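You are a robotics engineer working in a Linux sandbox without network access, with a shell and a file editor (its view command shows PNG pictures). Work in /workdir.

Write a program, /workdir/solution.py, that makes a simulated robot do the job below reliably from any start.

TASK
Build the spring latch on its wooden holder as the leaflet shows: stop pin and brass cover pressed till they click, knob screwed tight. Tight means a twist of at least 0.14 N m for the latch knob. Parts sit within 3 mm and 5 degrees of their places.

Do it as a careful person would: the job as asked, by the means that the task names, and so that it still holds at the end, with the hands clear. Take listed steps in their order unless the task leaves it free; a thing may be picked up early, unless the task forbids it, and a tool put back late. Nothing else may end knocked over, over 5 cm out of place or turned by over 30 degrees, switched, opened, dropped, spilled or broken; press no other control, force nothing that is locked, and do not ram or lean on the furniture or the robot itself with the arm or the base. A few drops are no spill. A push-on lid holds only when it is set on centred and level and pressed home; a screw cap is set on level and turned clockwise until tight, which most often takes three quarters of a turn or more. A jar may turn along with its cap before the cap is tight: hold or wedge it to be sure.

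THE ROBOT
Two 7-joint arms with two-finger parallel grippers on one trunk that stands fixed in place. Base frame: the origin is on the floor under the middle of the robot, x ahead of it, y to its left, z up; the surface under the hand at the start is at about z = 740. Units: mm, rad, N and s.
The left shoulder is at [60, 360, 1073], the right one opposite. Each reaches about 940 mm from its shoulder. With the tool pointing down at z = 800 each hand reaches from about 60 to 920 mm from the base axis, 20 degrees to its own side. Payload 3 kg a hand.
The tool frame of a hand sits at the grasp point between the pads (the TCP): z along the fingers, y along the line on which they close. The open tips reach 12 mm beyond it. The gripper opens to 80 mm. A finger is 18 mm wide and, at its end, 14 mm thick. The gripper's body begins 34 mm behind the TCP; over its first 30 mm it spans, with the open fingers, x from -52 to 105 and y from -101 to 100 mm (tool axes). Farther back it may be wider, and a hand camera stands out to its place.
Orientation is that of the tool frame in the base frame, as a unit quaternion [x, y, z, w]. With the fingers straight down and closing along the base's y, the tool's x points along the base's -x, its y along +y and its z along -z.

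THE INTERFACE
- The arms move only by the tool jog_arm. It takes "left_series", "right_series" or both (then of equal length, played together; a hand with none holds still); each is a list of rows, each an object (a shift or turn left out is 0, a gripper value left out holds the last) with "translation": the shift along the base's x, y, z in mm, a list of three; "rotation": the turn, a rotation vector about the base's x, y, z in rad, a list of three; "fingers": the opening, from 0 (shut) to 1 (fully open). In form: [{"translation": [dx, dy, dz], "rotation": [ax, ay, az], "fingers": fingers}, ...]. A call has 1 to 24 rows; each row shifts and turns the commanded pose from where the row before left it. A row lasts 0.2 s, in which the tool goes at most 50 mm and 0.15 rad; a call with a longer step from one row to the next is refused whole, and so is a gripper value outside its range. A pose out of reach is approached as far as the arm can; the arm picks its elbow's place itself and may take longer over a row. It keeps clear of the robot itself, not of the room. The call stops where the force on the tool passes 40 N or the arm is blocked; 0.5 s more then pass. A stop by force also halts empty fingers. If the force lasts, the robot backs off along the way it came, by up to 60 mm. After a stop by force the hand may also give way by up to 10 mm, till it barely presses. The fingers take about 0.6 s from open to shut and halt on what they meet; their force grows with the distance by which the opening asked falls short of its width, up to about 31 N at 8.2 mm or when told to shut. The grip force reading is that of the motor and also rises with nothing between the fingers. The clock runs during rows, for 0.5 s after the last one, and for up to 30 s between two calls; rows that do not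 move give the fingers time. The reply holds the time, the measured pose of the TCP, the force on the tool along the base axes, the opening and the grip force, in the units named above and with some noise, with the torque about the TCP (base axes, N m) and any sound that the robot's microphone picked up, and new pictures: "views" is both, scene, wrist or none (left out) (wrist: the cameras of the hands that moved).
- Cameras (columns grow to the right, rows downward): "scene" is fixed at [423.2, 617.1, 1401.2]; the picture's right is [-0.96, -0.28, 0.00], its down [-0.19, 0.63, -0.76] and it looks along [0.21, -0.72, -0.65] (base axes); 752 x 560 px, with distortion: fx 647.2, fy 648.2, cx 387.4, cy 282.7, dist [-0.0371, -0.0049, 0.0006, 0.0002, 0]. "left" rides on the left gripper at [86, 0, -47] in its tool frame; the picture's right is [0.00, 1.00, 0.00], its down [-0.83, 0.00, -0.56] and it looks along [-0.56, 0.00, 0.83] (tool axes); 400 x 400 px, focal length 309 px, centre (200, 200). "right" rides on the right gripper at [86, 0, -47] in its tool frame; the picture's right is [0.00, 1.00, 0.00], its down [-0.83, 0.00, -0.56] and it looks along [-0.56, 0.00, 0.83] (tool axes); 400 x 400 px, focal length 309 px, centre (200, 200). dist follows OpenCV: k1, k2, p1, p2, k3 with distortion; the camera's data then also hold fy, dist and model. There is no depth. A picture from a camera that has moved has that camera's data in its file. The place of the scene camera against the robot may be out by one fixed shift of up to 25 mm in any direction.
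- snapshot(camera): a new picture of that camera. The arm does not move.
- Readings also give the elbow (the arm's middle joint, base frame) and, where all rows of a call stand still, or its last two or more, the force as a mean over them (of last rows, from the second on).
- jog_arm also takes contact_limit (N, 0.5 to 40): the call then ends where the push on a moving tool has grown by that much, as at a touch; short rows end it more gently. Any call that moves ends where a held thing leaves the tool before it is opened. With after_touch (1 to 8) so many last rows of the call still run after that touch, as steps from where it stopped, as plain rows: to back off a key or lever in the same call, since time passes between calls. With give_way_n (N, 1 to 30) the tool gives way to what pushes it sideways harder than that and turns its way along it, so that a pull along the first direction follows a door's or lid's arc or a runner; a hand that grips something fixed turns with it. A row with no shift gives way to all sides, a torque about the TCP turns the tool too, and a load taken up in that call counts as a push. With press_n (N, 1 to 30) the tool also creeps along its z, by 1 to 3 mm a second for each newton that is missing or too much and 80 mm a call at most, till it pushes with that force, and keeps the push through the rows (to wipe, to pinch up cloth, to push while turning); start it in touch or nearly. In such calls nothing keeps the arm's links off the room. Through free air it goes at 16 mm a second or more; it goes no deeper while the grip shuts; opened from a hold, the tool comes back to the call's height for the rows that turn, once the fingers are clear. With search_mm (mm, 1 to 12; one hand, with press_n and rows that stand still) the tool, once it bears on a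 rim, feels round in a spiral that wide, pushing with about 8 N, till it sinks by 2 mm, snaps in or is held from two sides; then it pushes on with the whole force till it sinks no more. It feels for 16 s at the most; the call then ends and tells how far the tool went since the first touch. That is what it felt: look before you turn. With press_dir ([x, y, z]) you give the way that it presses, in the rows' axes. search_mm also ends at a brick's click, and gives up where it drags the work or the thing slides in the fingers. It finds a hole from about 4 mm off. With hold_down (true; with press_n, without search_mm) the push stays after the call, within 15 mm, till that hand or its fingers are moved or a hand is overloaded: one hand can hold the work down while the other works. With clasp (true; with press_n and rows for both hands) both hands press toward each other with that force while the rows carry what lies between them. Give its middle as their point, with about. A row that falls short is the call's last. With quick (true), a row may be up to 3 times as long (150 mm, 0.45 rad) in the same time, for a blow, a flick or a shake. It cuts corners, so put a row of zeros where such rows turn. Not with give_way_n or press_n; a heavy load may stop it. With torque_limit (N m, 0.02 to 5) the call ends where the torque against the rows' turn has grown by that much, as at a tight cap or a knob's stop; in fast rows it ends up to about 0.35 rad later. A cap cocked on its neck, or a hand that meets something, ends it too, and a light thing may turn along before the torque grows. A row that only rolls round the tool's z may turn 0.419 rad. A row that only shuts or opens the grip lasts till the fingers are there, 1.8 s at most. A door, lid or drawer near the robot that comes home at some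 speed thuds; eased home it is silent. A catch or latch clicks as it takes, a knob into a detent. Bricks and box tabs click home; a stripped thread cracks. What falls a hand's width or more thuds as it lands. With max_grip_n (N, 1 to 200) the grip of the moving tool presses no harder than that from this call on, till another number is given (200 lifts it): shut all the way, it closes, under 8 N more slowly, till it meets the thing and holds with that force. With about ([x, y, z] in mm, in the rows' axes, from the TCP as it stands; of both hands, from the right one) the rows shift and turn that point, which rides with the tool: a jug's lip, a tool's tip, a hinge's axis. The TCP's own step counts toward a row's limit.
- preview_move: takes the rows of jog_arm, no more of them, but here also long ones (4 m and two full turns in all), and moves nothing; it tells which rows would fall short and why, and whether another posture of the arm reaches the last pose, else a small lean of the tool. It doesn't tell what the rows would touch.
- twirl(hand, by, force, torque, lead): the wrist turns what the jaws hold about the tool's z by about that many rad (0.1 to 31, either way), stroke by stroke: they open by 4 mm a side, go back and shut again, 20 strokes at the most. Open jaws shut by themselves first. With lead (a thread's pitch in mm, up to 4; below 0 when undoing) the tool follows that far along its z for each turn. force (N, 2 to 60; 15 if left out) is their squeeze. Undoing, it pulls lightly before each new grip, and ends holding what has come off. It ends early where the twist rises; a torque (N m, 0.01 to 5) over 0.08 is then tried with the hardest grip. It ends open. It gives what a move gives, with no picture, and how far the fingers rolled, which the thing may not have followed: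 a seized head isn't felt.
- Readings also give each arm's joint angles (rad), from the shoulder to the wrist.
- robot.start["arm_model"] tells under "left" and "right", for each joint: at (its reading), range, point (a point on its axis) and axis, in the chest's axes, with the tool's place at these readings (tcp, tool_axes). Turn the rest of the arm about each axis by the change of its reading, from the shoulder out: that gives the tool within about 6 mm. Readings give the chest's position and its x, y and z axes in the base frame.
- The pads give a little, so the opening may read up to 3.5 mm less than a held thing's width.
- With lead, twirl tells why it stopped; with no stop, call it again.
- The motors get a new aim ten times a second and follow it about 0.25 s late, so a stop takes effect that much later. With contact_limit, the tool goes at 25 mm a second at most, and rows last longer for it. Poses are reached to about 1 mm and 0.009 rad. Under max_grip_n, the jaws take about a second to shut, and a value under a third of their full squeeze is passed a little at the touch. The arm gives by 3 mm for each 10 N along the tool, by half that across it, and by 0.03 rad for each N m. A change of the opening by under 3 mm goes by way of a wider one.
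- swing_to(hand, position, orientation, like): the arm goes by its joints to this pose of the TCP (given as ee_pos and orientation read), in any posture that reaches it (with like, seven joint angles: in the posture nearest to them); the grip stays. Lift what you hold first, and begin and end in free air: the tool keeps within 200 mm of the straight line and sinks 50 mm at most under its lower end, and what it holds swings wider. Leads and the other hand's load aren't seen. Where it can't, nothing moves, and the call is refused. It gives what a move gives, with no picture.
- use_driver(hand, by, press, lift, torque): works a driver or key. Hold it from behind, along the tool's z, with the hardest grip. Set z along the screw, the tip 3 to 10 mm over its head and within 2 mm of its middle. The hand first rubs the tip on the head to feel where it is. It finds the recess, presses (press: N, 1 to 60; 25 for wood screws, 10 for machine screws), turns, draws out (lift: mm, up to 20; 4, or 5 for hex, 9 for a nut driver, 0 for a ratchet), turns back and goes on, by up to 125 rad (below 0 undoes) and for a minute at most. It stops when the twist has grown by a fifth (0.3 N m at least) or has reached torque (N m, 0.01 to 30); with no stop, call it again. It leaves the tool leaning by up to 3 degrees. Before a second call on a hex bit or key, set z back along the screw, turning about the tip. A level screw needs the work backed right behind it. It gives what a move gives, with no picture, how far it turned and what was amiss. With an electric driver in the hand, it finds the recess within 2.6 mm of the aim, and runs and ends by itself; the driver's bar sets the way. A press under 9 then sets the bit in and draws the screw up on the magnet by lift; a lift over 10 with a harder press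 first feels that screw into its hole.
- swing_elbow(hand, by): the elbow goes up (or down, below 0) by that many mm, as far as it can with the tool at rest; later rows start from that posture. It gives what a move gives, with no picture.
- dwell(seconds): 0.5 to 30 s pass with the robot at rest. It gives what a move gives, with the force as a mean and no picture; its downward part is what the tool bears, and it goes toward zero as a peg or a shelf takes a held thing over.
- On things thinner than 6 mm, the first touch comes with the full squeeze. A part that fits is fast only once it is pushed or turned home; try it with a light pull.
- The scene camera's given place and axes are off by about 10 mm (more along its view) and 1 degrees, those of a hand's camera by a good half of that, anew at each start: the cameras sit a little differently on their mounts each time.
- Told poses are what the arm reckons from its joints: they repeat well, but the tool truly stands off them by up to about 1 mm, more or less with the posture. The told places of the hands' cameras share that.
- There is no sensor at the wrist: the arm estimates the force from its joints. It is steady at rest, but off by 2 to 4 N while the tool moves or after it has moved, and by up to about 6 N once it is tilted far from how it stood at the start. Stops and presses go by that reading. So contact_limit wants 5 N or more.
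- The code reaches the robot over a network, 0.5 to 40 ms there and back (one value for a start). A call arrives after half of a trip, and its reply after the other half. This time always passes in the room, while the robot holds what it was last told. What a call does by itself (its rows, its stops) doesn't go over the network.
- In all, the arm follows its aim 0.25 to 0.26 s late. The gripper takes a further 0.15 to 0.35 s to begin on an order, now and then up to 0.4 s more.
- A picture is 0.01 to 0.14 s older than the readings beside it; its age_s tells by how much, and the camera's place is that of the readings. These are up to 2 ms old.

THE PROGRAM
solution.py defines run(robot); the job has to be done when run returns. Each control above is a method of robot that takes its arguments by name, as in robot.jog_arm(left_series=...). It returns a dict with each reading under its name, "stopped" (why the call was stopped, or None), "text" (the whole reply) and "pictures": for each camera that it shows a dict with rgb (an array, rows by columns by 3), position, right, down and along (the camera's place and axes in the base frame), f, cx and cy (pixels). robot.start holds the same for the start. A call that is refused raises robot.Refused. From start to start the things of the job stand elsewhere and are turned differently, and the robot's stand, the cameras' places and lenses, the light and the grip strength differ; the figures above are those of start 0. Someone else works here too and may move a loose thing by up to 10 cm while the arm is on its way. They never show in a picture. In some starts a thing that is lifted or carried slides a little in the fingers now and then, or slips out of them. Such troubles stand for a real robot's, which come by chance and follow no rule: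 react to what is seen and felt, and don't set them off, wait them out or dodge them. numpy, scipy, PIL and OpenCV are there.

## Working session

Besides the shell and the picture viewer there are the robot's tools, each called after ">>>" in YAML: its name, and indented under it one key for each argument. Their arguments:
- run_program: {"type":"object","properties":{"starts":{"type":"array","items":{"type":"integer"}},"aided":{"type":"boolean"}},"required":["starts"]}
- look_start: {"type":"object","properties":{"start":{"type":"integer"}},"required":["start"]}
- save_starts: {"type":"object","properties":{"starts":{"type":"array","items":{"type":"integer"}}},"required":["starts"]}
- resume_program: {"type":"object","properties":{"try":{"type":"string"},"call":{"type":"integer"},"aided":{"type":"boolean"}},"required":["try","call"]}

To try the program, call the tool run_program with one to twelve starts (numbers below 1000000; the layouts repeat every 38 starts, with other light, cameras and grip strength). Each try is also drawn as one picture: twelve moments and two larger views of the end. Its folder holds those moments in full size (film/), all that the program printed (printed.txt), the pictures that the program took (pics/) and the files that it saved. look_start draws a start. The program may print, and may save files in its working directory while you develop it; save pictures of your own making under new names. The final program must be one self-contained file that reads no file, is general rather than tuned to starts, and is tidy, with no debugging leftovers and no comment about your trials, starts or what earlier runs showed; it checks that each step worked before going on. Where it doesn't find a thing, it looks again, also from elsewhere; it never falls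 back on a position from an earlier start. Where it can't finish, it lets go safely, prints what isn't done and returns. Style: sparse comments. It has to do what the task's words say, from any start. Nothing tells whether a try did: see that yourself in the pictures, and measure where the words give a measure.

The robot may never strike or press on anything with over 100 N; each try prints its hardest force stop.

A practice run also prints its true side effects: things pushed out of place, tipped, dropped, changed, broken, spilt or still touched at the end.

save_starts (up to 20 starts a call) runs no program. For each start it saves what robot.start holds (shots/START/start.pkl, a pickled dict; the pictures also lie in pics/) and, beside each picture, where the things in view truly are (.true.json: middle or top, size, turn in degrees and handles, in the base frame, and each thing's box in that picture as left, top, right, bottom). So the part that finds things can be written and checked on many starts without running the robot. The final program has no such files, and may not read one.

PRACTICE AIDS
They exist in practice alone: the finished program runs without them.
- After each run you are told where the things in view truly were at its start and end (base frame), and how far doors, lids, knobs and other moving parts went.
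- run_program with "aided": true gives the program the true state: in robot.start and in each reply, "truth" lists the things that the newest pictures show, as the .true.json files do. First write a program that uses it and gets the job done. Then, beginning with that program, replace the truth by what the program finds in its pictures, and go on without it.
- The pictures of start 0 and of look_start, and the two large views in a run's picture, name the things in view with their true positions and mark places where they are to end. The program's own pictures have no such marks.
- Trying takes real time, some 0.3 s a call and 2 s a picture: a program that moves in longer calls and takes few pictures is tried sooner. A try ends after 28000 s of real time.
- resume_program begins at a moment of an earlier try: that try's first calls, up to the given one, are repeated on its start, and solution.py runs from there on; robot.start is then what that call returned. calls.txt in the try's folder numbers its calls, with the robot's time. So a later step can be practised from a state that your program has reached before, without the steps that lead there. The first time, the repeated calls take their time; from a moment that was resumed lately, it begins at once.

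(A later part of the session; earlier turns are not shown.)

View /workdir/dev/v1.png

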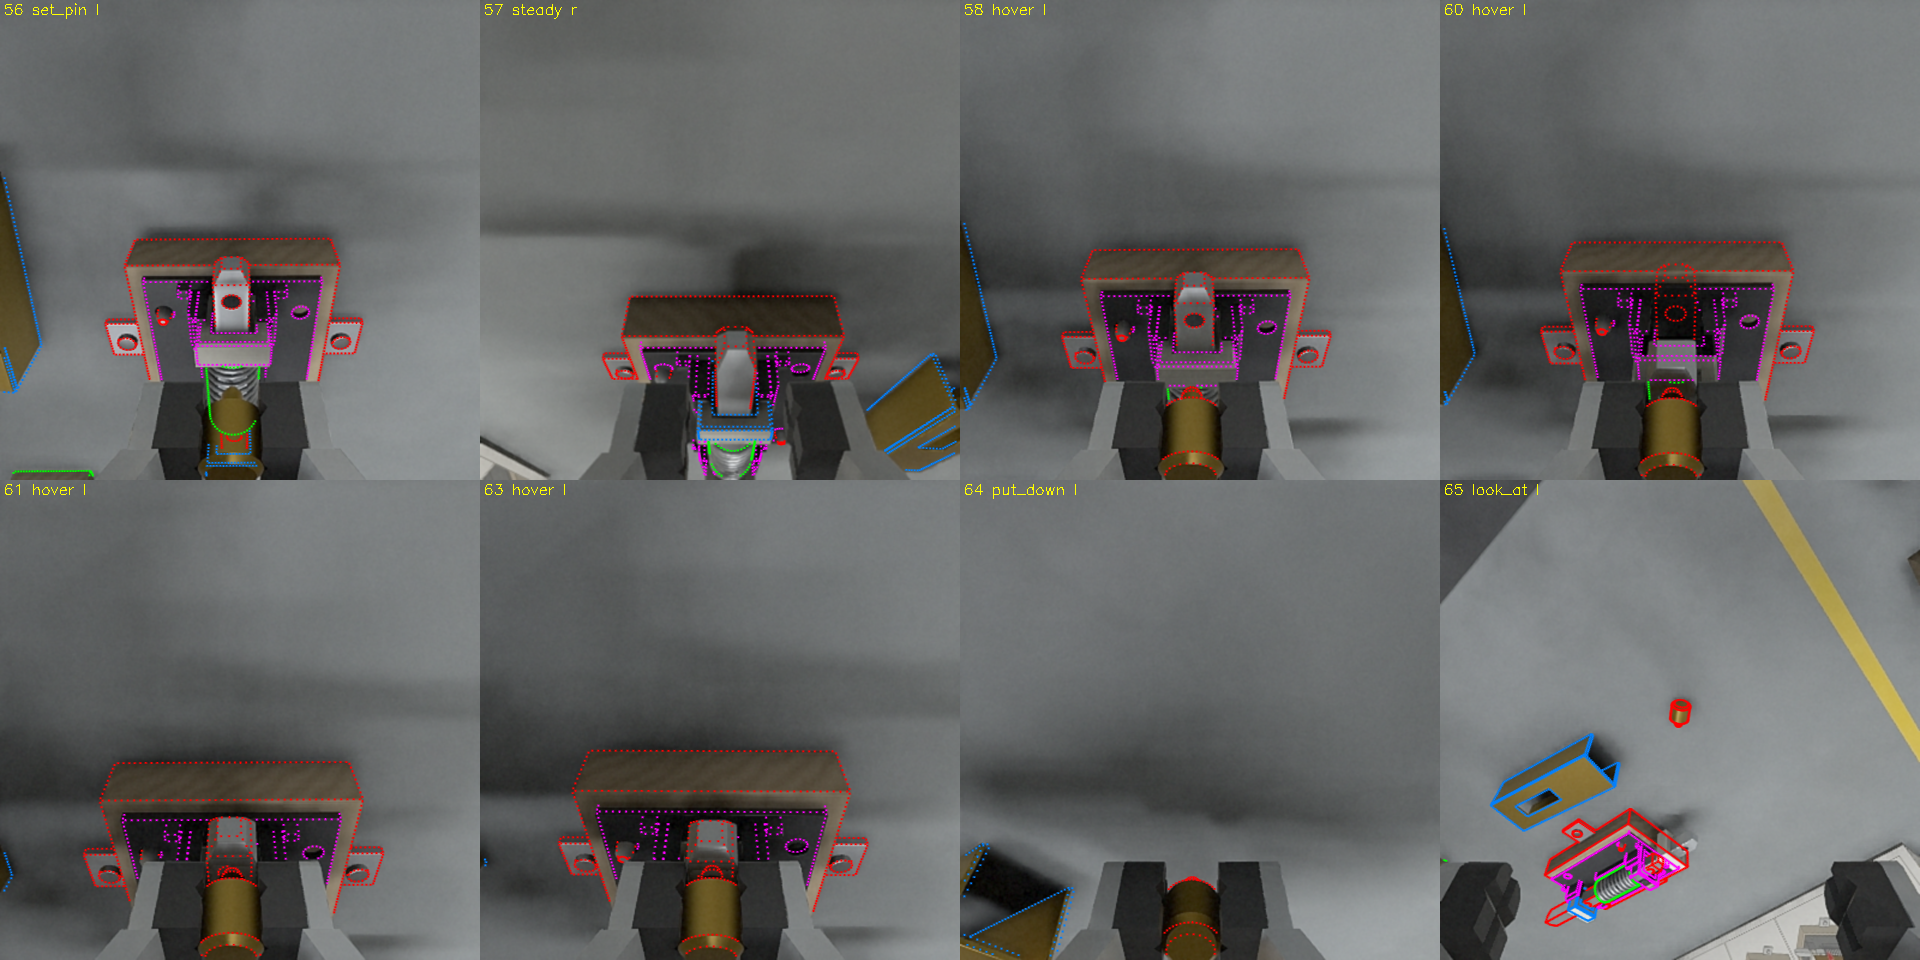

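View /workdir/dev/v2.png

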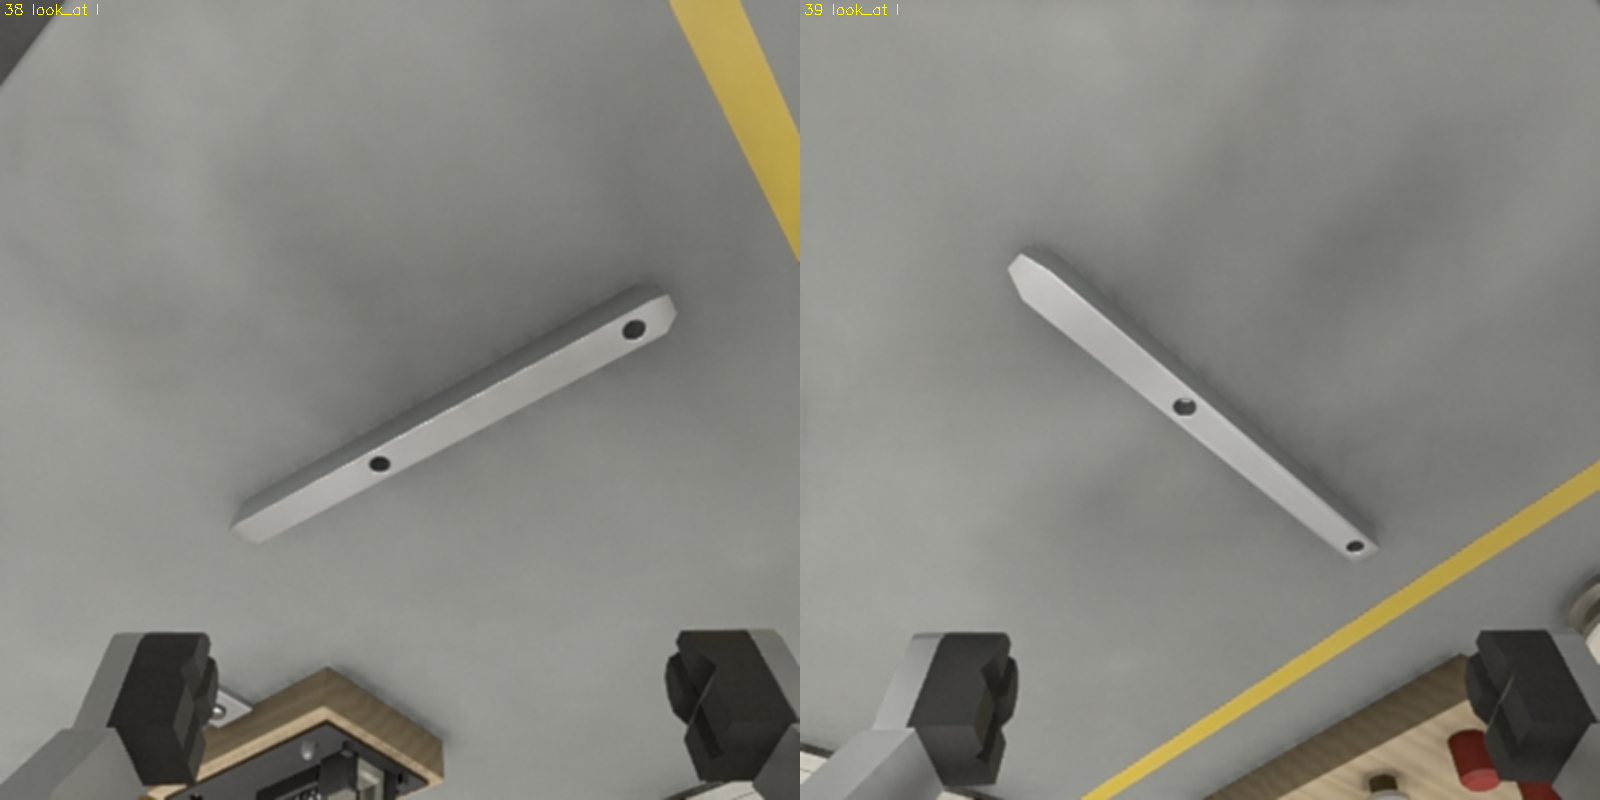

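```bash
cd /workdir && sed -n '/== step 5/,/== step 6/p' runs/035_start6/log.txt | cut -c1-200 | sed 's/array//g' | grep -v "{'contac': 15.*w 1[12]\.[0-9]  $" | head -40; echo; sed -n '/== step 7/,/== step 8/p' runs/035_start3/log.txt | cut -c1-190 | sed 's/array//g' | head -70
```

```text
== step 5 at call 150 clock 236.7
  plan bar [663.6 129.5 746. ] tilt 0 (2.5, 'right', 'lean', ([0., 0.]), ([ 0.1, -0.1]), 'yaw', -13, 91, 'open', 23.8, 'skew', ([0., 0., 0.]), 'at', ([60., -0.,  9.]), 'to', (
      #158 jog_a r {'contac': 7} [-161.     0.6   13. ] F [-0.1 -0.5 -0.4] w 23.4  
      #159 jog_a r {'max_gr': 60} [-161.     0.6   13.1] F [-0.6 -1.  -0.7] w 11.7  
    take bar True moved [-0.8  1.5 -0.  -0.3] rates [0.89, 0.92]
    v47 load moved [-0.3 -0.  -0.3 -0.1  0.5  0.3] rate 0.40
    v48 load moved [ 0. -0.  0.  0. -0. -0.] rate 0.24
    hover leave [195.3   1.5  42.8]
      #174 jog_a r {'contac': 15} [187.4   1.8  42.8] F [ 2.5 -0.7 -2. ] w 11.7   the force on the tool changed
      #175 jog_a r {'contac': 25} [194.5   1.3  42.4] F [-1.  -0.4 -3.3] w 11.7  
    v50 load moved [ 0. -0. -0. -0. -0. -0.] rate 0.18
    v50 holder moved [ 1.7  0.  -0.5 -0.1] base [ 1.7 -0.  -0.5 -0.1] sup 1.00 0.00
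    hover leave [195.1   1.3  44. ]
      #181 jog_a r {'contac': 15} [185.8   1.   44.1] F [ 0.5 -1.3 -2.8] w 11.7   the force on the tool changed
      #182 jog_a r {'contac': 25} [194.6   1.5  43.5] F [-0.8 -0.5 -3.4] w 11.7  
    v52 load moved [ 0.  0. -0. -0. -0. -0.] rate 0.20
    hover leave [195.1   1.3  41.6]
      #193 jog_a r {'contac': 15} [185.6   1.7  42.6] F [ 3.8 -0.2 -1.8] w 11.7   the force on the tool changed
      #194 jog_a r {'contac': 25} [194.1   1.   41.2] F [-0.6 -0.3 -3. ] w 11.7  
    v54 load moved [ 0.  0.  0.  0. -0. -0.] rate 0.22
    hover leave [195.    2.5  42.8]
      #205 jog_a r {'contac': 15} [185.5   3.1  43. ] F [ 2.1 -1.2 -2.3] w 11.7   the force on the tool changed
      #206 jog_a r {'contac': 25} [194.6   2.   42.1] F [-1.4 -1.  -3. ] w 11.7  
    v56 load moved [ 0. -0.  0. -0. -0. -0.] rate 0.19
    hover leave [194.9   0.2  42.8]
      #217 jog_a r {'contac': 15} [185.4  -0.4  42.6] F [ 4.9 -1.4 -1.6] w 11.7   the force on the tool changed
      #218 jog_a r {'contac': 25} [194.3   0.2  43.1] F [-0.6 -2.3 -3.8] w 11.7  
  SETBACK #218 the bar doesn't slide in
    v57 load moved [-0.1 -0.   0.3 -0.1 -0.1  0.2] rate 0.87
      #223 jog_a r {'contac': 6} [-163.5    0.9   13.8] F [-0.4 -0.3  2.5] w 11.7  
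== step 5 at call 225 clock 321.4
  plan bar [664.  127.8 746. ] tilt 0 (2.5, 'right', 'lean', ([0., 0.]), ([ 0.1, -0.1]), 'yaw', -13, 90, 'open', 23.8, 'skew', ([0., 0., 0.]), 'at', ([60., -0.,  9.]), 'to', (
      #235 jog_a r {'contac': 7} [-163.4    0.6   13.7] F [ 0.6 -1.2 -1.5] w 23.7  
      #236 jog_a r {'max_gr': 60} [-163.4    0.6   13.7] F [ 0.4 -0.6 -1.9] w 11.7  
    take bar True moved [-0.7 -0.9 -0.   0.4] rates [0.91, 0.92]
    v62 load moved [ 0.  0. -0.  0. -0. -0.] rate 0.30
    hover leave [195.1   1.9  43.2]
    v63 holder moved [-1.3  0.  -0.2 -0.1] base [-2.1  0.2 -0.2 -0.5] sup 0.88 0.76
  VERIFY v63 bar [ 0.4 -0.2  0.3 -0.6  0.9  0.6] sup 0.94 322
   cpu 2

== step 7 at call 296 clock 456.8
  plan cover [490.1  14.9 754. ] tilt 0 (1.4, 'left', 'lean', ([0., 0.]), ([ 0.2, -0. ]), 'yaw', -4, -90, 'open', 49.5, 'skew', ([0., 0., 0.]), 'at', ([ 0.,  0., 20.]), '
      #307 jog_a l {'contac': 7} [ -35.1 -165.1   19.8] F [-1.9 -1.7  0.3] w 50.0  
      #308 jog_a l {'max_gr': 60} [ -35.2 -165.1   19.9] F [-1.2 -1.4  0.8] w 37.6  
    take cover True moved [-0.3  0.6 -0.2 -0. ] rates [0.81, 0.88]
    hover leave [-0.  -0.7 41.4]
      #318 jog_a l {'contac': 7} [-0.7 -0.5 47.3] F [ 0.4 -1.5  0.6] w 37.6   the force on the tool changed
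      #319 jog_a l {'press_': 11} [ 0.3 -0.4 45.6] F [-0.7 -3.1  7.3] w 37.6  
      #320 jog_a l {'press_': 17} [ 0.5 -0.3 45.2] F [-3.6 -7.2 16.2] w 37.6  
      #321 jog_a l {'press_': 24} [ 1.1 -0.2 43.6] F [-1.2 -0.7  8.5] w 37.6  
      #322 jog_a l {} [-1.5 -1.1 80.9] F [-0.9 -1.2 -6.9] w 37.6 {'heard': 'snap'} 
    v80 load moved [ 0.1 -0.  -1.   0.1 -0.  -0. ] rate 0.61
    hover leave [ 0.1 -0.7 40.4]
      #328 jog_a l {'contac': 7} [ 0.7 -0.3 42. ] F [-1.4  0.4 -4.7] w 37.6   the force on the tool changed
      #329 jog_a l {'press_': 11} [ 0.7 -0.3 42. ] F [-1.  -1.2  5.5] w 37.6  
      #330 jog_a l {'press_': 17} [ 0.7 -0.3 42. ] F [-2.1 -3.2 10.9] w 37.6  
      #331 jog_a l {'press_': 24} [ 0.8 -0.3 42. ] F [-4.4 -6.6 18.9] w 37.6  
    hover leave [ 0.1 -0.7 40.4]
      #343 jog_a l {'contac': 7} [ 0.4 -0.2 42.4] F [-0.3 -1.2 -4.7] w 37.6   the force on the tool changed
      #344 jog_a l {'press_': 11} [ 0.4  0.3 42.1] F [-2.4 -4.7  4.9] w 37.6  
      #345 jog_a l {'press_': 17} [ 0.9  0.7 41.9] F [-1.8 -3.6  9.7] w 37.6  
      #346 jog_a l {'press_': 24} [ 0.9  0.7 41.9] F [-4.8 -8.3 18.2] w 37.6  
  SETBACK #346 the cover didn't click
      #352 jog_a l {'contac': 6} [ -34.8 -164.8   22.5] F [-1.5 -1.8 -6.1] w 37.6   the force on the tool changed
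== step 7 at call 354 clock 532.3
  plan cover [489.9  15.6 753.8] tilt 0 (1.4, 'left', 'lean', ([0., 0.]), ([ 0.2, -0. ]), 'yaw', -4, -90, 'open', 49.5, 'skew', ([0., 0., 0.]), 'at', ([ 0.,  0., 20.]), '
      #362 jog_a l {'contac': 7} [ -34.3 -161.9   19.4] F [-2.2 -1.9 -0. ] w 49.6  
      #363 jog_a l {'max_gr': 60} [ -34.4 -161.8   19.4] F [-1.9 -3.  -0.4] w 37.4  
    take cover True moved [ 2.   0.   0.  -0.1] rates [0.68, 0.51]
    v88 load moved [-0.3  0.3 -0.3  0.2  1.1 -0.3] rate 0.57
    hover leave [ 0.7 -1.1 40.5]
      #376 jog_a l {'contac': 7} [-0.4 -1.2 47.5] F [-2.1 -2.1 -4.9] w 37.4   the force on the tool changed
      #377 jog_a l {'press_': 11} [-0.  -0.9 47.1] F [-3.9 -5.5  6.2] w 37.4  
      #378 jog_a l {'press_': 10, 'search': 2} [ 3.3 -0.4 39.2] F [-1.9 -2.2 -2.1] w 37.6 {'the left tool went since the first touch': [0.7, -3.1, -7.8]}  it sank and bears again, or i
      #379 jog_a l {'press_': 17} [ 3.4  0.1 39. ] F [-2.7 -4.8 10. ] w 37.6  
      #380 jog_a l {'press_': 24} [ 3.4  0.1 38.9] F [-4.6 -8.5 16.1] w 37.6  
    v90 load moved [ 0.3 -0.2  0.5  0.3  3.   0.1] rate 0.58
    hover leave [ 0.9 -0.9 41.1]
      #392 jog_a l {'contac': 7} [ 2.2 -1.1 46.1] F [ 0.2 -1.1 -6.5] w 37.6   the force on the tool changed
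      #393 jog_a l {'press_': 11} [ 2.2 -0.3 40.7] F [-1.7  1.5  2.3] w 37.6  
      #394 jog_a l {'press_': 17} [ 2.7 -0.5 39. ] F [-0.7  0.5 11. ] w 37.6  
      #395 jog_a l {'press_': 24} [ 2.7 -0.5 38.8] F [-2.8 -2.7 18. ] w 37.6  
      #396 jog_a l {} [-0.7 -2.3 79.2] F [-2.8 -1.8 -1.5] w 37.6 {'heard': 'pop'} 
    v92 load moved [-0.5 -0.2  0.3 -0.4  1.3  0. ] rate 0.61
    hover leave [ 0.3 -1.  41.3]
      #406 jog_a l {'contac': 7} [ 0.9 -0.9 44. ] F [ 0.3 -0.4 -2.2] w 37.6   the force on the tool changed
      #407 jog_a l {'press_': 11} [ 2.3 -0.6 41.2] F [-0.4 -4.4  9.4] w 37.6  
      #408 jog_a l {'press_': 17} [ 2.4 -0.5 41.1] F [-0.7 -3.9 14.7] w 37.6  
      #409 jog_a l {'press_': 24} [ 2.4 -0.4 41. ] F [-2.1 -7.9 22.8] w 37.6  
  SETBACK #409 the cover didn't click
    v94 load moved [-0.4  0.1 -0.5 -0.2  4.5  0.1] rate 0.47
      #415 jog_a l {'contac': 6} [ -34.6 -162.8   18.7] F [-0.7 -2.5 -1.5] w 37.6  
== step 7 at call 417 clock 610.8
  plan cover [491.9  15.5 753.8] tilt 0 (1.4, 'left', 'lean', ([0., 0.]), ([ 0.2, -0. ]), 'yaw', -4, -91, 'open', 49.5, 'skew', ([0., 0., 0.]), 'at', ([ 0.,  0., 20.]), '
      #425 jog_a l {'contac': 7} [ -36.3 -164.7   20.5] F [-1.6 -2.4  1. ] w 49.6  
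      #426 jog_a l {'max_gr': 60} [ -35.9 -164.8   20.7] F [ 0.1 -2.3 -0.2] w 37.4  
    take cover True moved [-1.6  0.3 -0.2  0.4] rates [0.82, 0.87]
    hover leave [-0.1 -0.7 42.5]
      #441 jog_a l {'contac': 7} [-0.6 -0.3 47.5] F [-0.4 -2.6  0.9] w 37.4   the force on the tool changed
      #442 jog_a l {'press_': 11} [-0.4 -0.2 47.1] F [-1.4 -3.3  8.4] w 37.4  
      #443 jog_a l {'press_': 10, 'search': 2} [ 1.4  0.4 43.6] F [-1.4 -1.4  1.5] w 37.6 {'the left tool went since the first touch': [0.6, -1.7, -3.5], 'heard': 'snap'}  it sank and bears 
      #444 jog_a l {'press_': 8} [ 1.4  0.4 43.6] F [-2.4 -2.9  6.5] w 37.6  
   cpu 3
== step 8 at call 446 clock 649.8
```

```bash
cd /workdir && python dev/show.py 035_start6 "[45,46,47,48,57,60,61,62]" 4 1.2; grep -h -A12 "plan cover" runs/035_start[26]/log.txt | grep -E "hover leave|press_|contac.*changed" | cut -c1-150
```

```text
    hover leave [39.5 -0.8 48.4]
      #340 jog_a r {'contac': 7} [40.1 -0.6 50.4] F [ 0.8 -1.4  1. ] w 37.4 {'heard': 'snap'}  the force on the tool changed
      #341 jog_a r {'press_': 11} [40.1 -0.5 50.4] F [ 3.2 -4.9 10.7] w 37.4  
      #342 jog_a r {'press_': 8} [40.1 -0.5 50.4] F [ 1.4 -2.7  7. ] w 37.4  
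    hover leave [-0.9 -0.  40.8]
      #326 jog_a r {'contac': 7} [-1.  -0.3 41.5] F [-1.1 -0.9 -0.1] w 37.5 {'heard': 'snap'}  the force on the tool changed
      #327 jog_a r {'press_': 11} [-1.  -0.3 41.5] F [ 1.4 -4.5  8.9] w 37.5  
      #328 jog_a r {'press_': 8} [-1.  -0.3 41.5] F [ 0.7 -3.7  6.4] w 37.5  
```

View /workdir/dev/v.png

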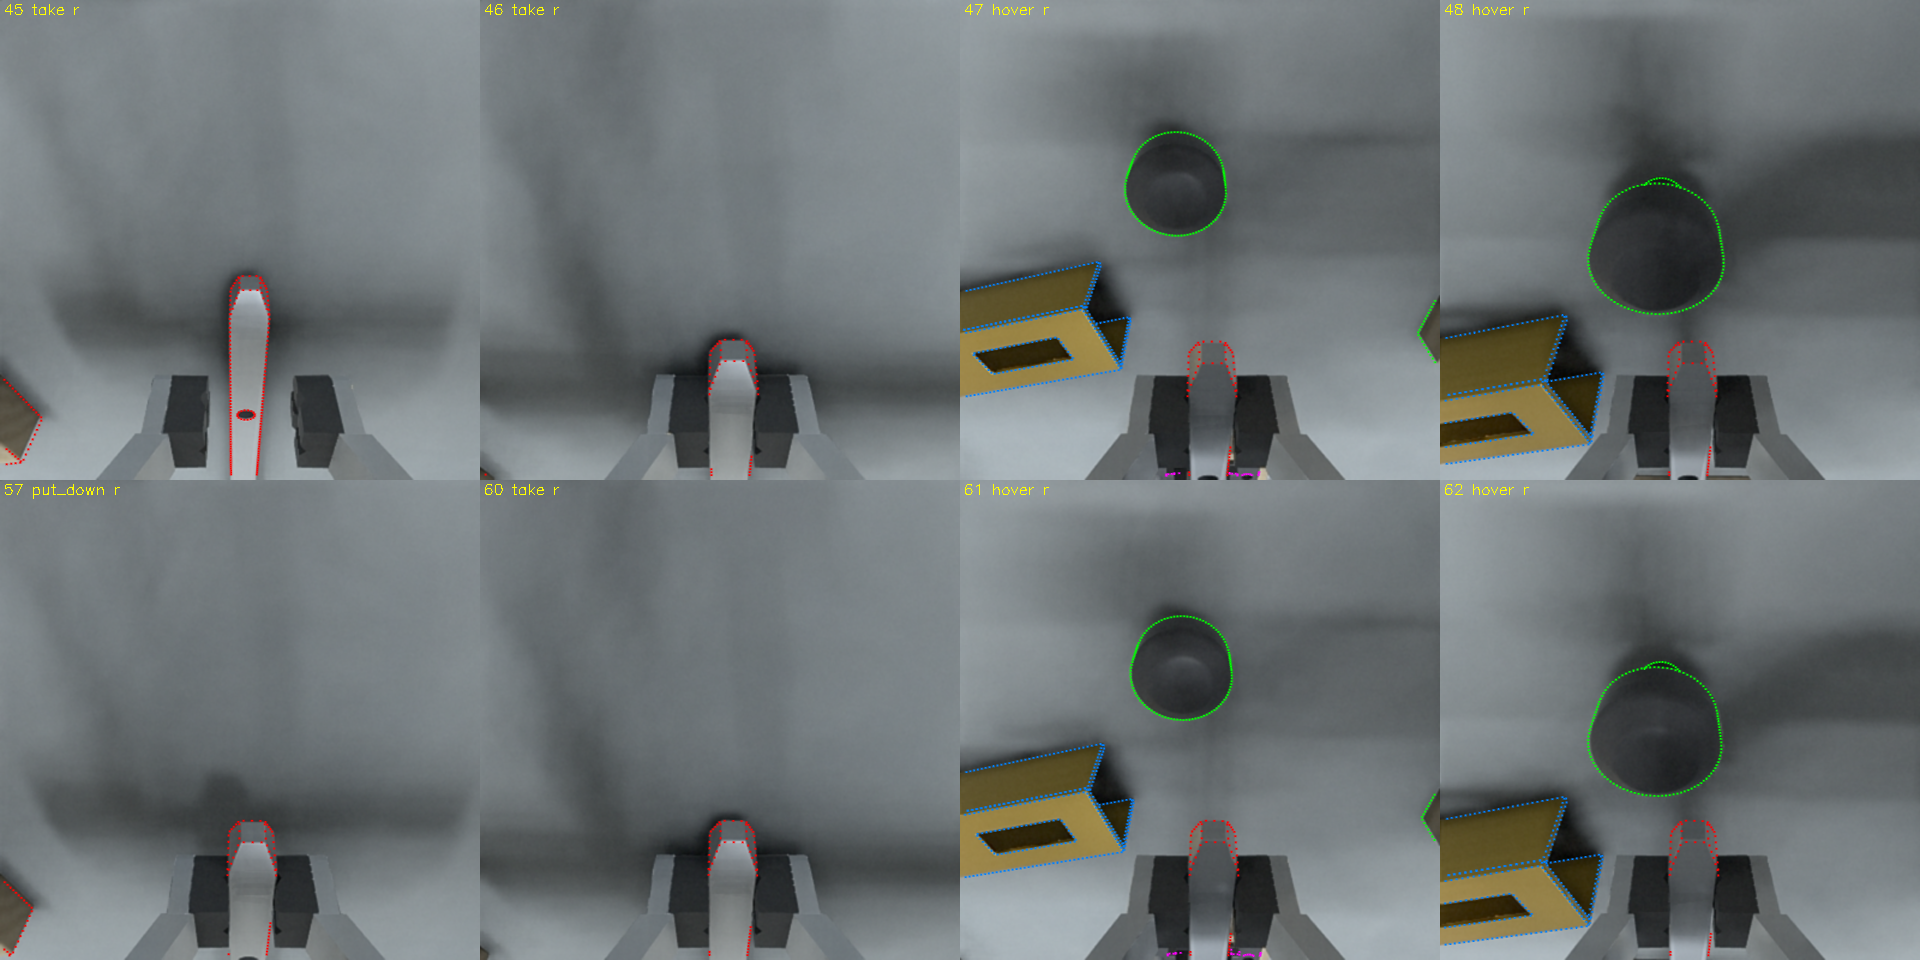

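```bash
cd /workdir && sed -n '/== step 1/,/== step 1 at call 68/p' runs/035_start3/log.txt | cut -c1-230 | sed 's/array//g' | head -24; sed -n '/== step 4/,/== step 5/p' runs/035_start2/log.txt | cut -c1-170 | sed 's/array//g';  grep -B8 -A3 "cover slipped" runs/035_start2/log.txt | cut -c1-250 | sed 's/array//g'; python dev/show.py 035_start3 "[18,19,20,21]" 4 1.2
```

```text
== step 1 at call 18 clock 49.6
  plan plate [705.5 158.8 749.4] tilt 0 (2.5, 'left', 'lean', ([-0., -0.]), ([ 0.2, -0. ]), 'yaw', -105, -90, 'open', 40.3, 'skew', ([0., 0., 0.]), 'at', ([-2. ,  0. , 15.8]), 'to', ([654.3, -17.3, 774.5])
    take plate False moved [ 0.  -3.4 -0.   3.3] rates [-0.04]
  stock plate:[760  95 749]
  stock plate:[760  94 750]
  inspect plate True [760.5  94.4 749.6] tilt 0 v17
  plan plate [760.5  94.4 749.6] tilt 0 None
  shift plate False [760.5  94.4 749.6]
  plan plate [760.5  94.4 749.6] tilt 0 (14.3, 'left', 'lean', ([-24.2, -11.8]), ([  0., -22.]), 'yaw', -69, 0, 'open', 62.6, 'skew', ([-15.6,  -4.2, -29.8]), 'at', ([43.4,  0. , 19.6]), 'to', ([712.4, 165
      #38 jog_a l {'contac': 7} [-70.3  98.   19.1] F [-1.5  0.2  1.9] w 63.0  
      #39 jog_a l {'max_gr': 10} [-70.   97.7  19.1] F [-1.3 -0.8  1.1] w 42.4  
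      #41 jog_a l {'max_gr': 60} [-70.1  97.8  19.1] F [-1.3 -1.   1.1] w 41.8  
  SETBACK #43 the plate wasn't gripped well
== step 1 at call 45 clock 117.4
  stock plate:[762  95 749]
  stock plate:[762  95 749]
  inspect plate True [762.3  95.  749.5] tilt 0 v22
  plan plate [762.3  95.  749.5] tilt 0 None
  shift plate False [762.3  95.  749.5]
  plan plate [762.3  95.  749.5] tilt 0 (14.3, 'left', 'lean', ([-24.1, -12.1]), ([  0., -22.]), 'yaw', -68, 0, 'open', 62.6, 'skew', ([-15.6,  -4.2, -29.8]), 'at', ([43.4,  0. , 19.6]), 'to', ([712.4, 165
      #61 jog_a l {'contac': 7} [-71.  100.1  18.5] F [-2.6 -1.1  1.4] w 62.8  
      #62 jog_a l {'max_gr': 10} [-71.2 100.3  18.6] F [-1.9 -0.7 -1.1] w 42.4  
      #64 jog_a l {'max_gr': 60} [-71.2 100.3  18.6] F [-1.5  0.5 -1.1] w 41.8  
  SETBACK #66 the plate wasn't gripped well
== step 4 at call 104 clock 176.2
  plan spring [502.7 243.7 751. ] tilt 0 (2.3, 'left', 'lean', ([0., 0.]), ([ 0.1, -0.1]), 'yaw', -20, -89, 'open', 33.6, 'skew', ([0., 0., 0.]), 'at', arr
      #112 jog_a l {'contac': 7} [-213.3 -150.2   18.2] F [1.3 0.3 0.9] w 33.3  
      #113 jog_a l {'max_gr': 60} [-213.3 -150.    18.2] F [0.9 0.2 1.3] w 21.2  
    take spring True moved [ 1.  -0.1  0.  -0.6] rates [0.87, 0.7]
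      #118 jog_a l {} [-80.9 -57.1  82.6] F [0.9 0.6 1.2] w 0.0   the held thing left the tool;
  SETBACK #120 the spring slipped out of the fingers
== step 4 at call 122 clock 196.0
  stock spring:[522 206 751]
  inspect spring True [520.8 206.4 751. ] tilt 0 v37
  plan spring [520.8 206.4 751. ] tilt 0 (2.3, 'left', 'lean', ([-0., -0.]), ([ 0.1, -0.1]), 'yaw', -35, -89, 'open', 33.6, 'skew', ([0., 0., 0.]), 'at', a
      #136 jog_a l {'contac': 7} [-177.2 -132.3   18.4] F [-0.1  0.7  0.9] w 33.5  
      #137 jog_a l {'max_gr': 60} [-177.2 -132.3   18.4] F [-0.2  0.1  1. ] w 21.2  
    take spring True moved [0.7 0.8 0.  4.5] rates [0.88, 0.83]
    v41 load moved [-0.9 -0.1 -0.7 -0.   2.9 -0.2] rate 0.73
    v42 load moved [-1.2 -0.   0.2  0.   0.7  0. ] rate 0.86
    hover leave [-3.5 -0.1 41.2]
      #149 jog_a l {'contac': 5} [-3.8 -0.6 47.1] F [0.5 0.  0.3] w 21.2  
      #150 jog_a l {'contac': 6} [-11.6  -0.9  47.3] F [1.7 0.9 1.3] w 21.2   the force on the tool changed
      #153 jog_a l {'contac': 7} [-10.2   0.   44. ] F [1.  0.3 1.3] w 21.2   the force on the tool changed
      #160 jog_a l {'contac': 7} [-10.6  -0.5  44.3] F [1.  0.8 0.3] w 21.2   the force on the tool changed
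      #167 jog_a l {'contac': 7} [-9.7  0.1 44.8] F [0.4 0.  1.3] w 21.2   the force on the tool changed
  SETBACK #168 the spring didn't go in
      #173 jog_a l {'contac': 6} [-178.  -134.8   19.6] F [ 1.2 -0.8  1.6] w 21.2   the force on the tool changed
== step 4 at call 175 clock 257.5
  plan spring [521.8 206.7 751. ] tilt 0 (2.4, 'left', 'lean', ([0., 0.]), ([ 0.1, -0.1]), 'yaw', -31, -89, 'open', 33.6, 'skew', ([0., 0., 0.]), 'at', arr
      #183 jog_a l {'contac': 7} [-177.8 -131.4   18.6] F [-0.  -1.   1.4] w 33.2  
      #184 jog_a l {'max_gr': 60} [-177.8 -131.3   18.5] F [ 0.1 -0.1  1.3] w 21.2  
    take spring True moved [0.9 0.9 0.  0.5] rates [0.88, 0.71]
    v48 load moved [ 0.6  0.  -0.4  0.   0.3  0.1] rate 0.74
    hover leave [-1.  -0.2 42. ]
      #199 jog_a l {'contac': 5} [-1.1 -0.8 46.4] F [-0.2 -0.6  1.3] w 21.2   the force on the tool changed
      #201 jog_a l {'contac': 6} [-8.2 -1.  47.5] F [ 2.1 -1.   1. ] w 21.2   the force on the tool changed
      #207 jog_a l {'contac': 7} [-6.8  0.5 43.2] F [0.3 0.4 1. ] w 21.2   the force on the tool changed
    v49 holder moved [ 0.   0.  -0.1  0. ] base [-1.   0.2 -0.1  0. ] sup 0.90 0.64
  VERIFY v49 spring [-0.7  0.4  0.1  0.7  0.8  0.9] sup 0.62 216
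   cpu 3
== step 5 at call 210 clock 292.7
  inspect cover True [756.  -57.2 753.8] tilt 0 v64
  plan cover [756.  -57.2 753.8] tilt 0 None
  shift cover False [756.  -57.2 753.8]
  plan cover [756.  -57.2 753.8] tilt 0 (7.8, 'right', 'lean', ([12.3, -7.4]), ([  0., -12.]), 'yaw', 123, 0, 'open', 67.5, 'skew', ([  7.8,   2.1, -30. ]), 'at', ([-1.6,  0. , 27.3]), 'to', ([591.5, 214.3, 767.3]))
      #297 jog_a r {'contac': 7} [86.6 99.8 26.2] F [-0.  -0.9  1. ] w 68.0  
      #298 jog_a r {'max_gr': 10} [86.6 99.8 26.4] F [ 0.4 -1.3  2.8] w 44.3  
      #300 jog_a r {'max_gr': 60} [86.9 99.5 26.7] F [0.4 0.1 3. ] w 38.0  
      #304 jog_a r {} [86.6 99.6 99.5] F [-0.3 -0.3  0.8] w 0.0   the held thing left the tool;
  SETBACK #306 the cover slipped out of the fingers
== step 7 at call 308 clock 433.1
  stock cover:[763 -60 754]
  stock cover:[762 -60 754]
```

View /workdir/dev/v.png

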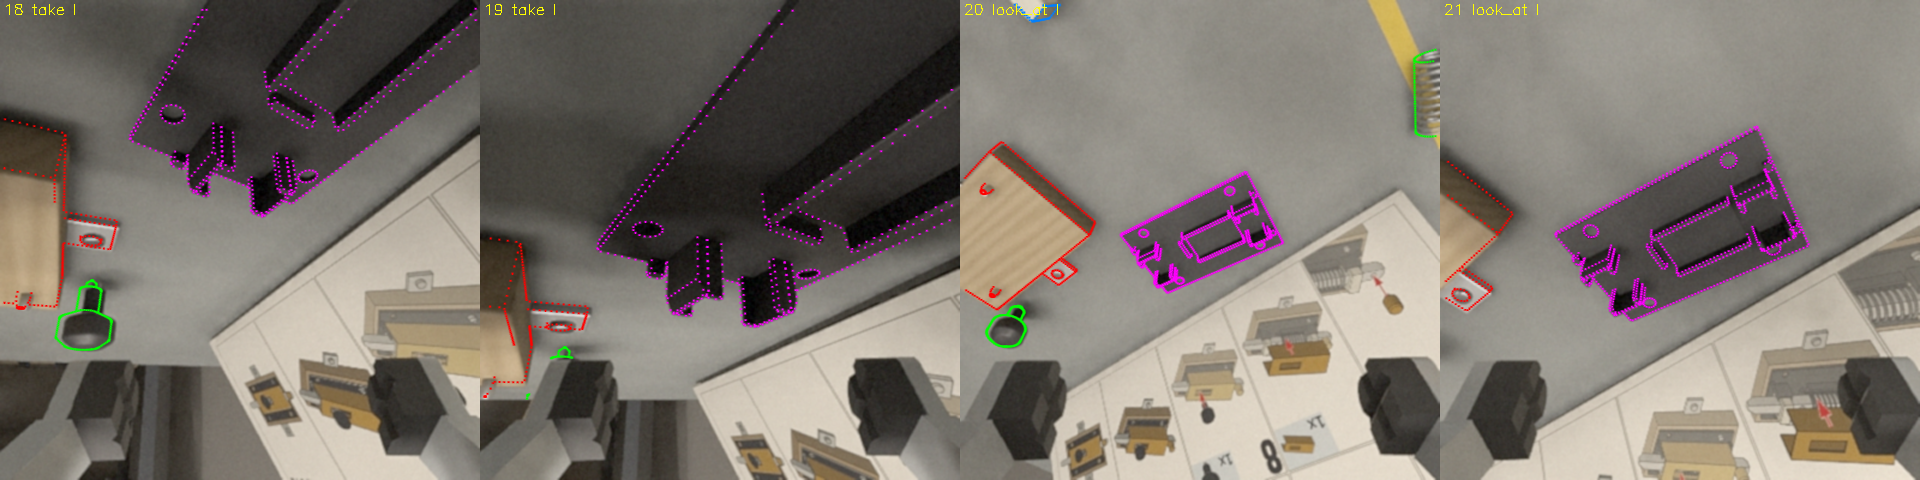

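```bash
cd /workdir && for s in 1 2 3 4 5 6; do sed -n '/== step 2/,/== step 4/p' runs/035_start$s/log.txt | awk '/hover leave/{printf "%s",$0; f=1; next} f&&/#/{sub(/.*jog_a /,""); sub(/ F .*/,""); printf " | %s",$0} /lowered/{print " |",$0; f=0}' | sed 's/  */ /g'; done | cut -c1-200; grep -B3 -A1 "met something" runs/035_start6/log.txt | cut -c1-250| sed 's/array//g'; sed -n '/== step 4/,/shift spring/p' runs/035_start4/log.txt | cut -c1-200; python dev/show.py 035_start4 "[32,33]" 2 2 "(100,300,100,300)"
```

```text
 hover leave [-42.1 0.4 50.1] | l {'contac': 7} [-42.4 0.4 51.7] | lowered 1.6 off [-0.3 -0. 1.6]
 hover leave [42.9 0.1 50.8] | r {'contac': 7} [42.4 0.1 52. ] | lowered 1.2 off [-0.5 -0.1 1.2]
 hover leave [-41.7 0.2 50.8] | l {'contac': 7} [-41.7 0.9 68.1] | l {'press_': 9, 'search': 2} [-42.7 -0.5 52.1] | lowered 1.3 off [-0.9 -0.7 1.3]
 hover leave [42.2 0. 49.9] | l {'contac': 7} [42. 0.3 51.1] | lowered 1.2 off [-0.2 0.3 1.2]
 hover leave [-40.6 -0.3 50.6] | r {'contac': 7} [-41.3 -0.6 51.2] | lowered 0.6 off [-0.7 -0.2 0.6]
 hover leave [42.7 0.6 50.3] | l {'contac': 7} [42.4 0.7 66.2] | l {'press_': 9, 'search': 2} [41.4 -1.3 51.6] | lowered 1.2 off [-1.3 -1.9 1.2]
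 hover leave [-42.3 0.6 50.3] | l {'contac': 7} [-42.5 0.9 67.4] | l {'press_': 9, 'search': 2} [-41.6 -0.3 51.1] | lowered 0.9 off [ 0.6 -0.9 0.9]
 hover leave [42.6 0.3 50.3] | l {'contac': 7} [42.2 -0. 66.7] | l {'press_': 9, 'search': 2} [42.7 -0.1 51.3] | lowered 1.0 off [ 0.1 -0.4 1. ]
 hover leave [-42. 0.6 50. ] | r {'contac': 7} [-42.2 0.8 50.9] | lowered 0.9 off [-0.1 0.2 0.9]
 hover leave [40.9 0.4 50.7] | r {'contac': 7} [41.1 1.2 67.9] | r {'press_': 9, 'search': 2} [41.6 -0.7 51.8] | lowered 1.1 off [ 0.7 -1.1 1.1]
 hover leave [-41.7 0.5 50.5] | l {'contac': 7} [-42.2 -0.1 51.4] | lowered 0.9 off [-0.6 -0.6 0.9]
 hover leave [36.7 0.5 52. ] | l {'contac': 7} [36.4 1.1 67.5] | l {'press_': 9, 'search': 2} [36.7 0.8 52.7] | lowered 0.7 off [-0. 0.3 0.7]
== step 3 at call 85 clock 167.3
  plan guide [629.9  52.2 753. ] tilt 0 (4.1, 'left', 'lean', ([ 0., -0.]), ([ 0.1, -0.1]), 'yaw', -75, -90, 'open', 31.5, 'skew', ([0., 0., 0.]), 'at', ([-4.5,  0. , 16. ]), 'to', ([606.3, -57.7, 791. ]))
      #92 jog_a l {'contac': 7} [-74.   22.4  31.7] F [ 0.8 -0.1  0.3] w 31.2   the force on the tool changed
  SETBACK #92 the fingers met something over the guide
== step 3 at call 94 clock 176.8
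== step 4 at call 100 clock 173.0
  plan spring [856.7  -2.5 751. ] tilt 0 None
  inspect spring True [848.2   5.6 758.4] tilt 21 v33
  plan spring [848.2   5.6 758.4] tilt 21 None
  shift spring False [848.2   5.6 758.4]
== step 4 at call 130 clock 223.4
  plan spring [848.2   5.6 758.4] tilt 21 None
  shift spring False [848.2   5.6 758.4]
== step 4 at call 132 clock 225.1
  plan spring [848.2   5.6 758.4] tilt 21 None
  shift spring False [848.2   5.6 758.4]
== step 4 at call 134 clock 226.9
  plan spring [848.2   5.6 758.4] tilt 21 None
  shift spring False [848.2   5.6 758.4]
== step 4 at call 136 clock 228.7
  plan spring [848.2   5.6 758.4] tilt 21 None
  shift spring False [848.2   5.6 758.4]
== step 4 at call 138 clock 230.5
  plan spring [848.2   5.6 758.4] tilt 21 None
  shift spring False [848.2   5.6 758.4]
== step 4 at call 140 clock 232.3
  plan spring [848.2   5.6 758.4] tilt 21 None
  shift spring False [848.2   5.6 758.4]
```

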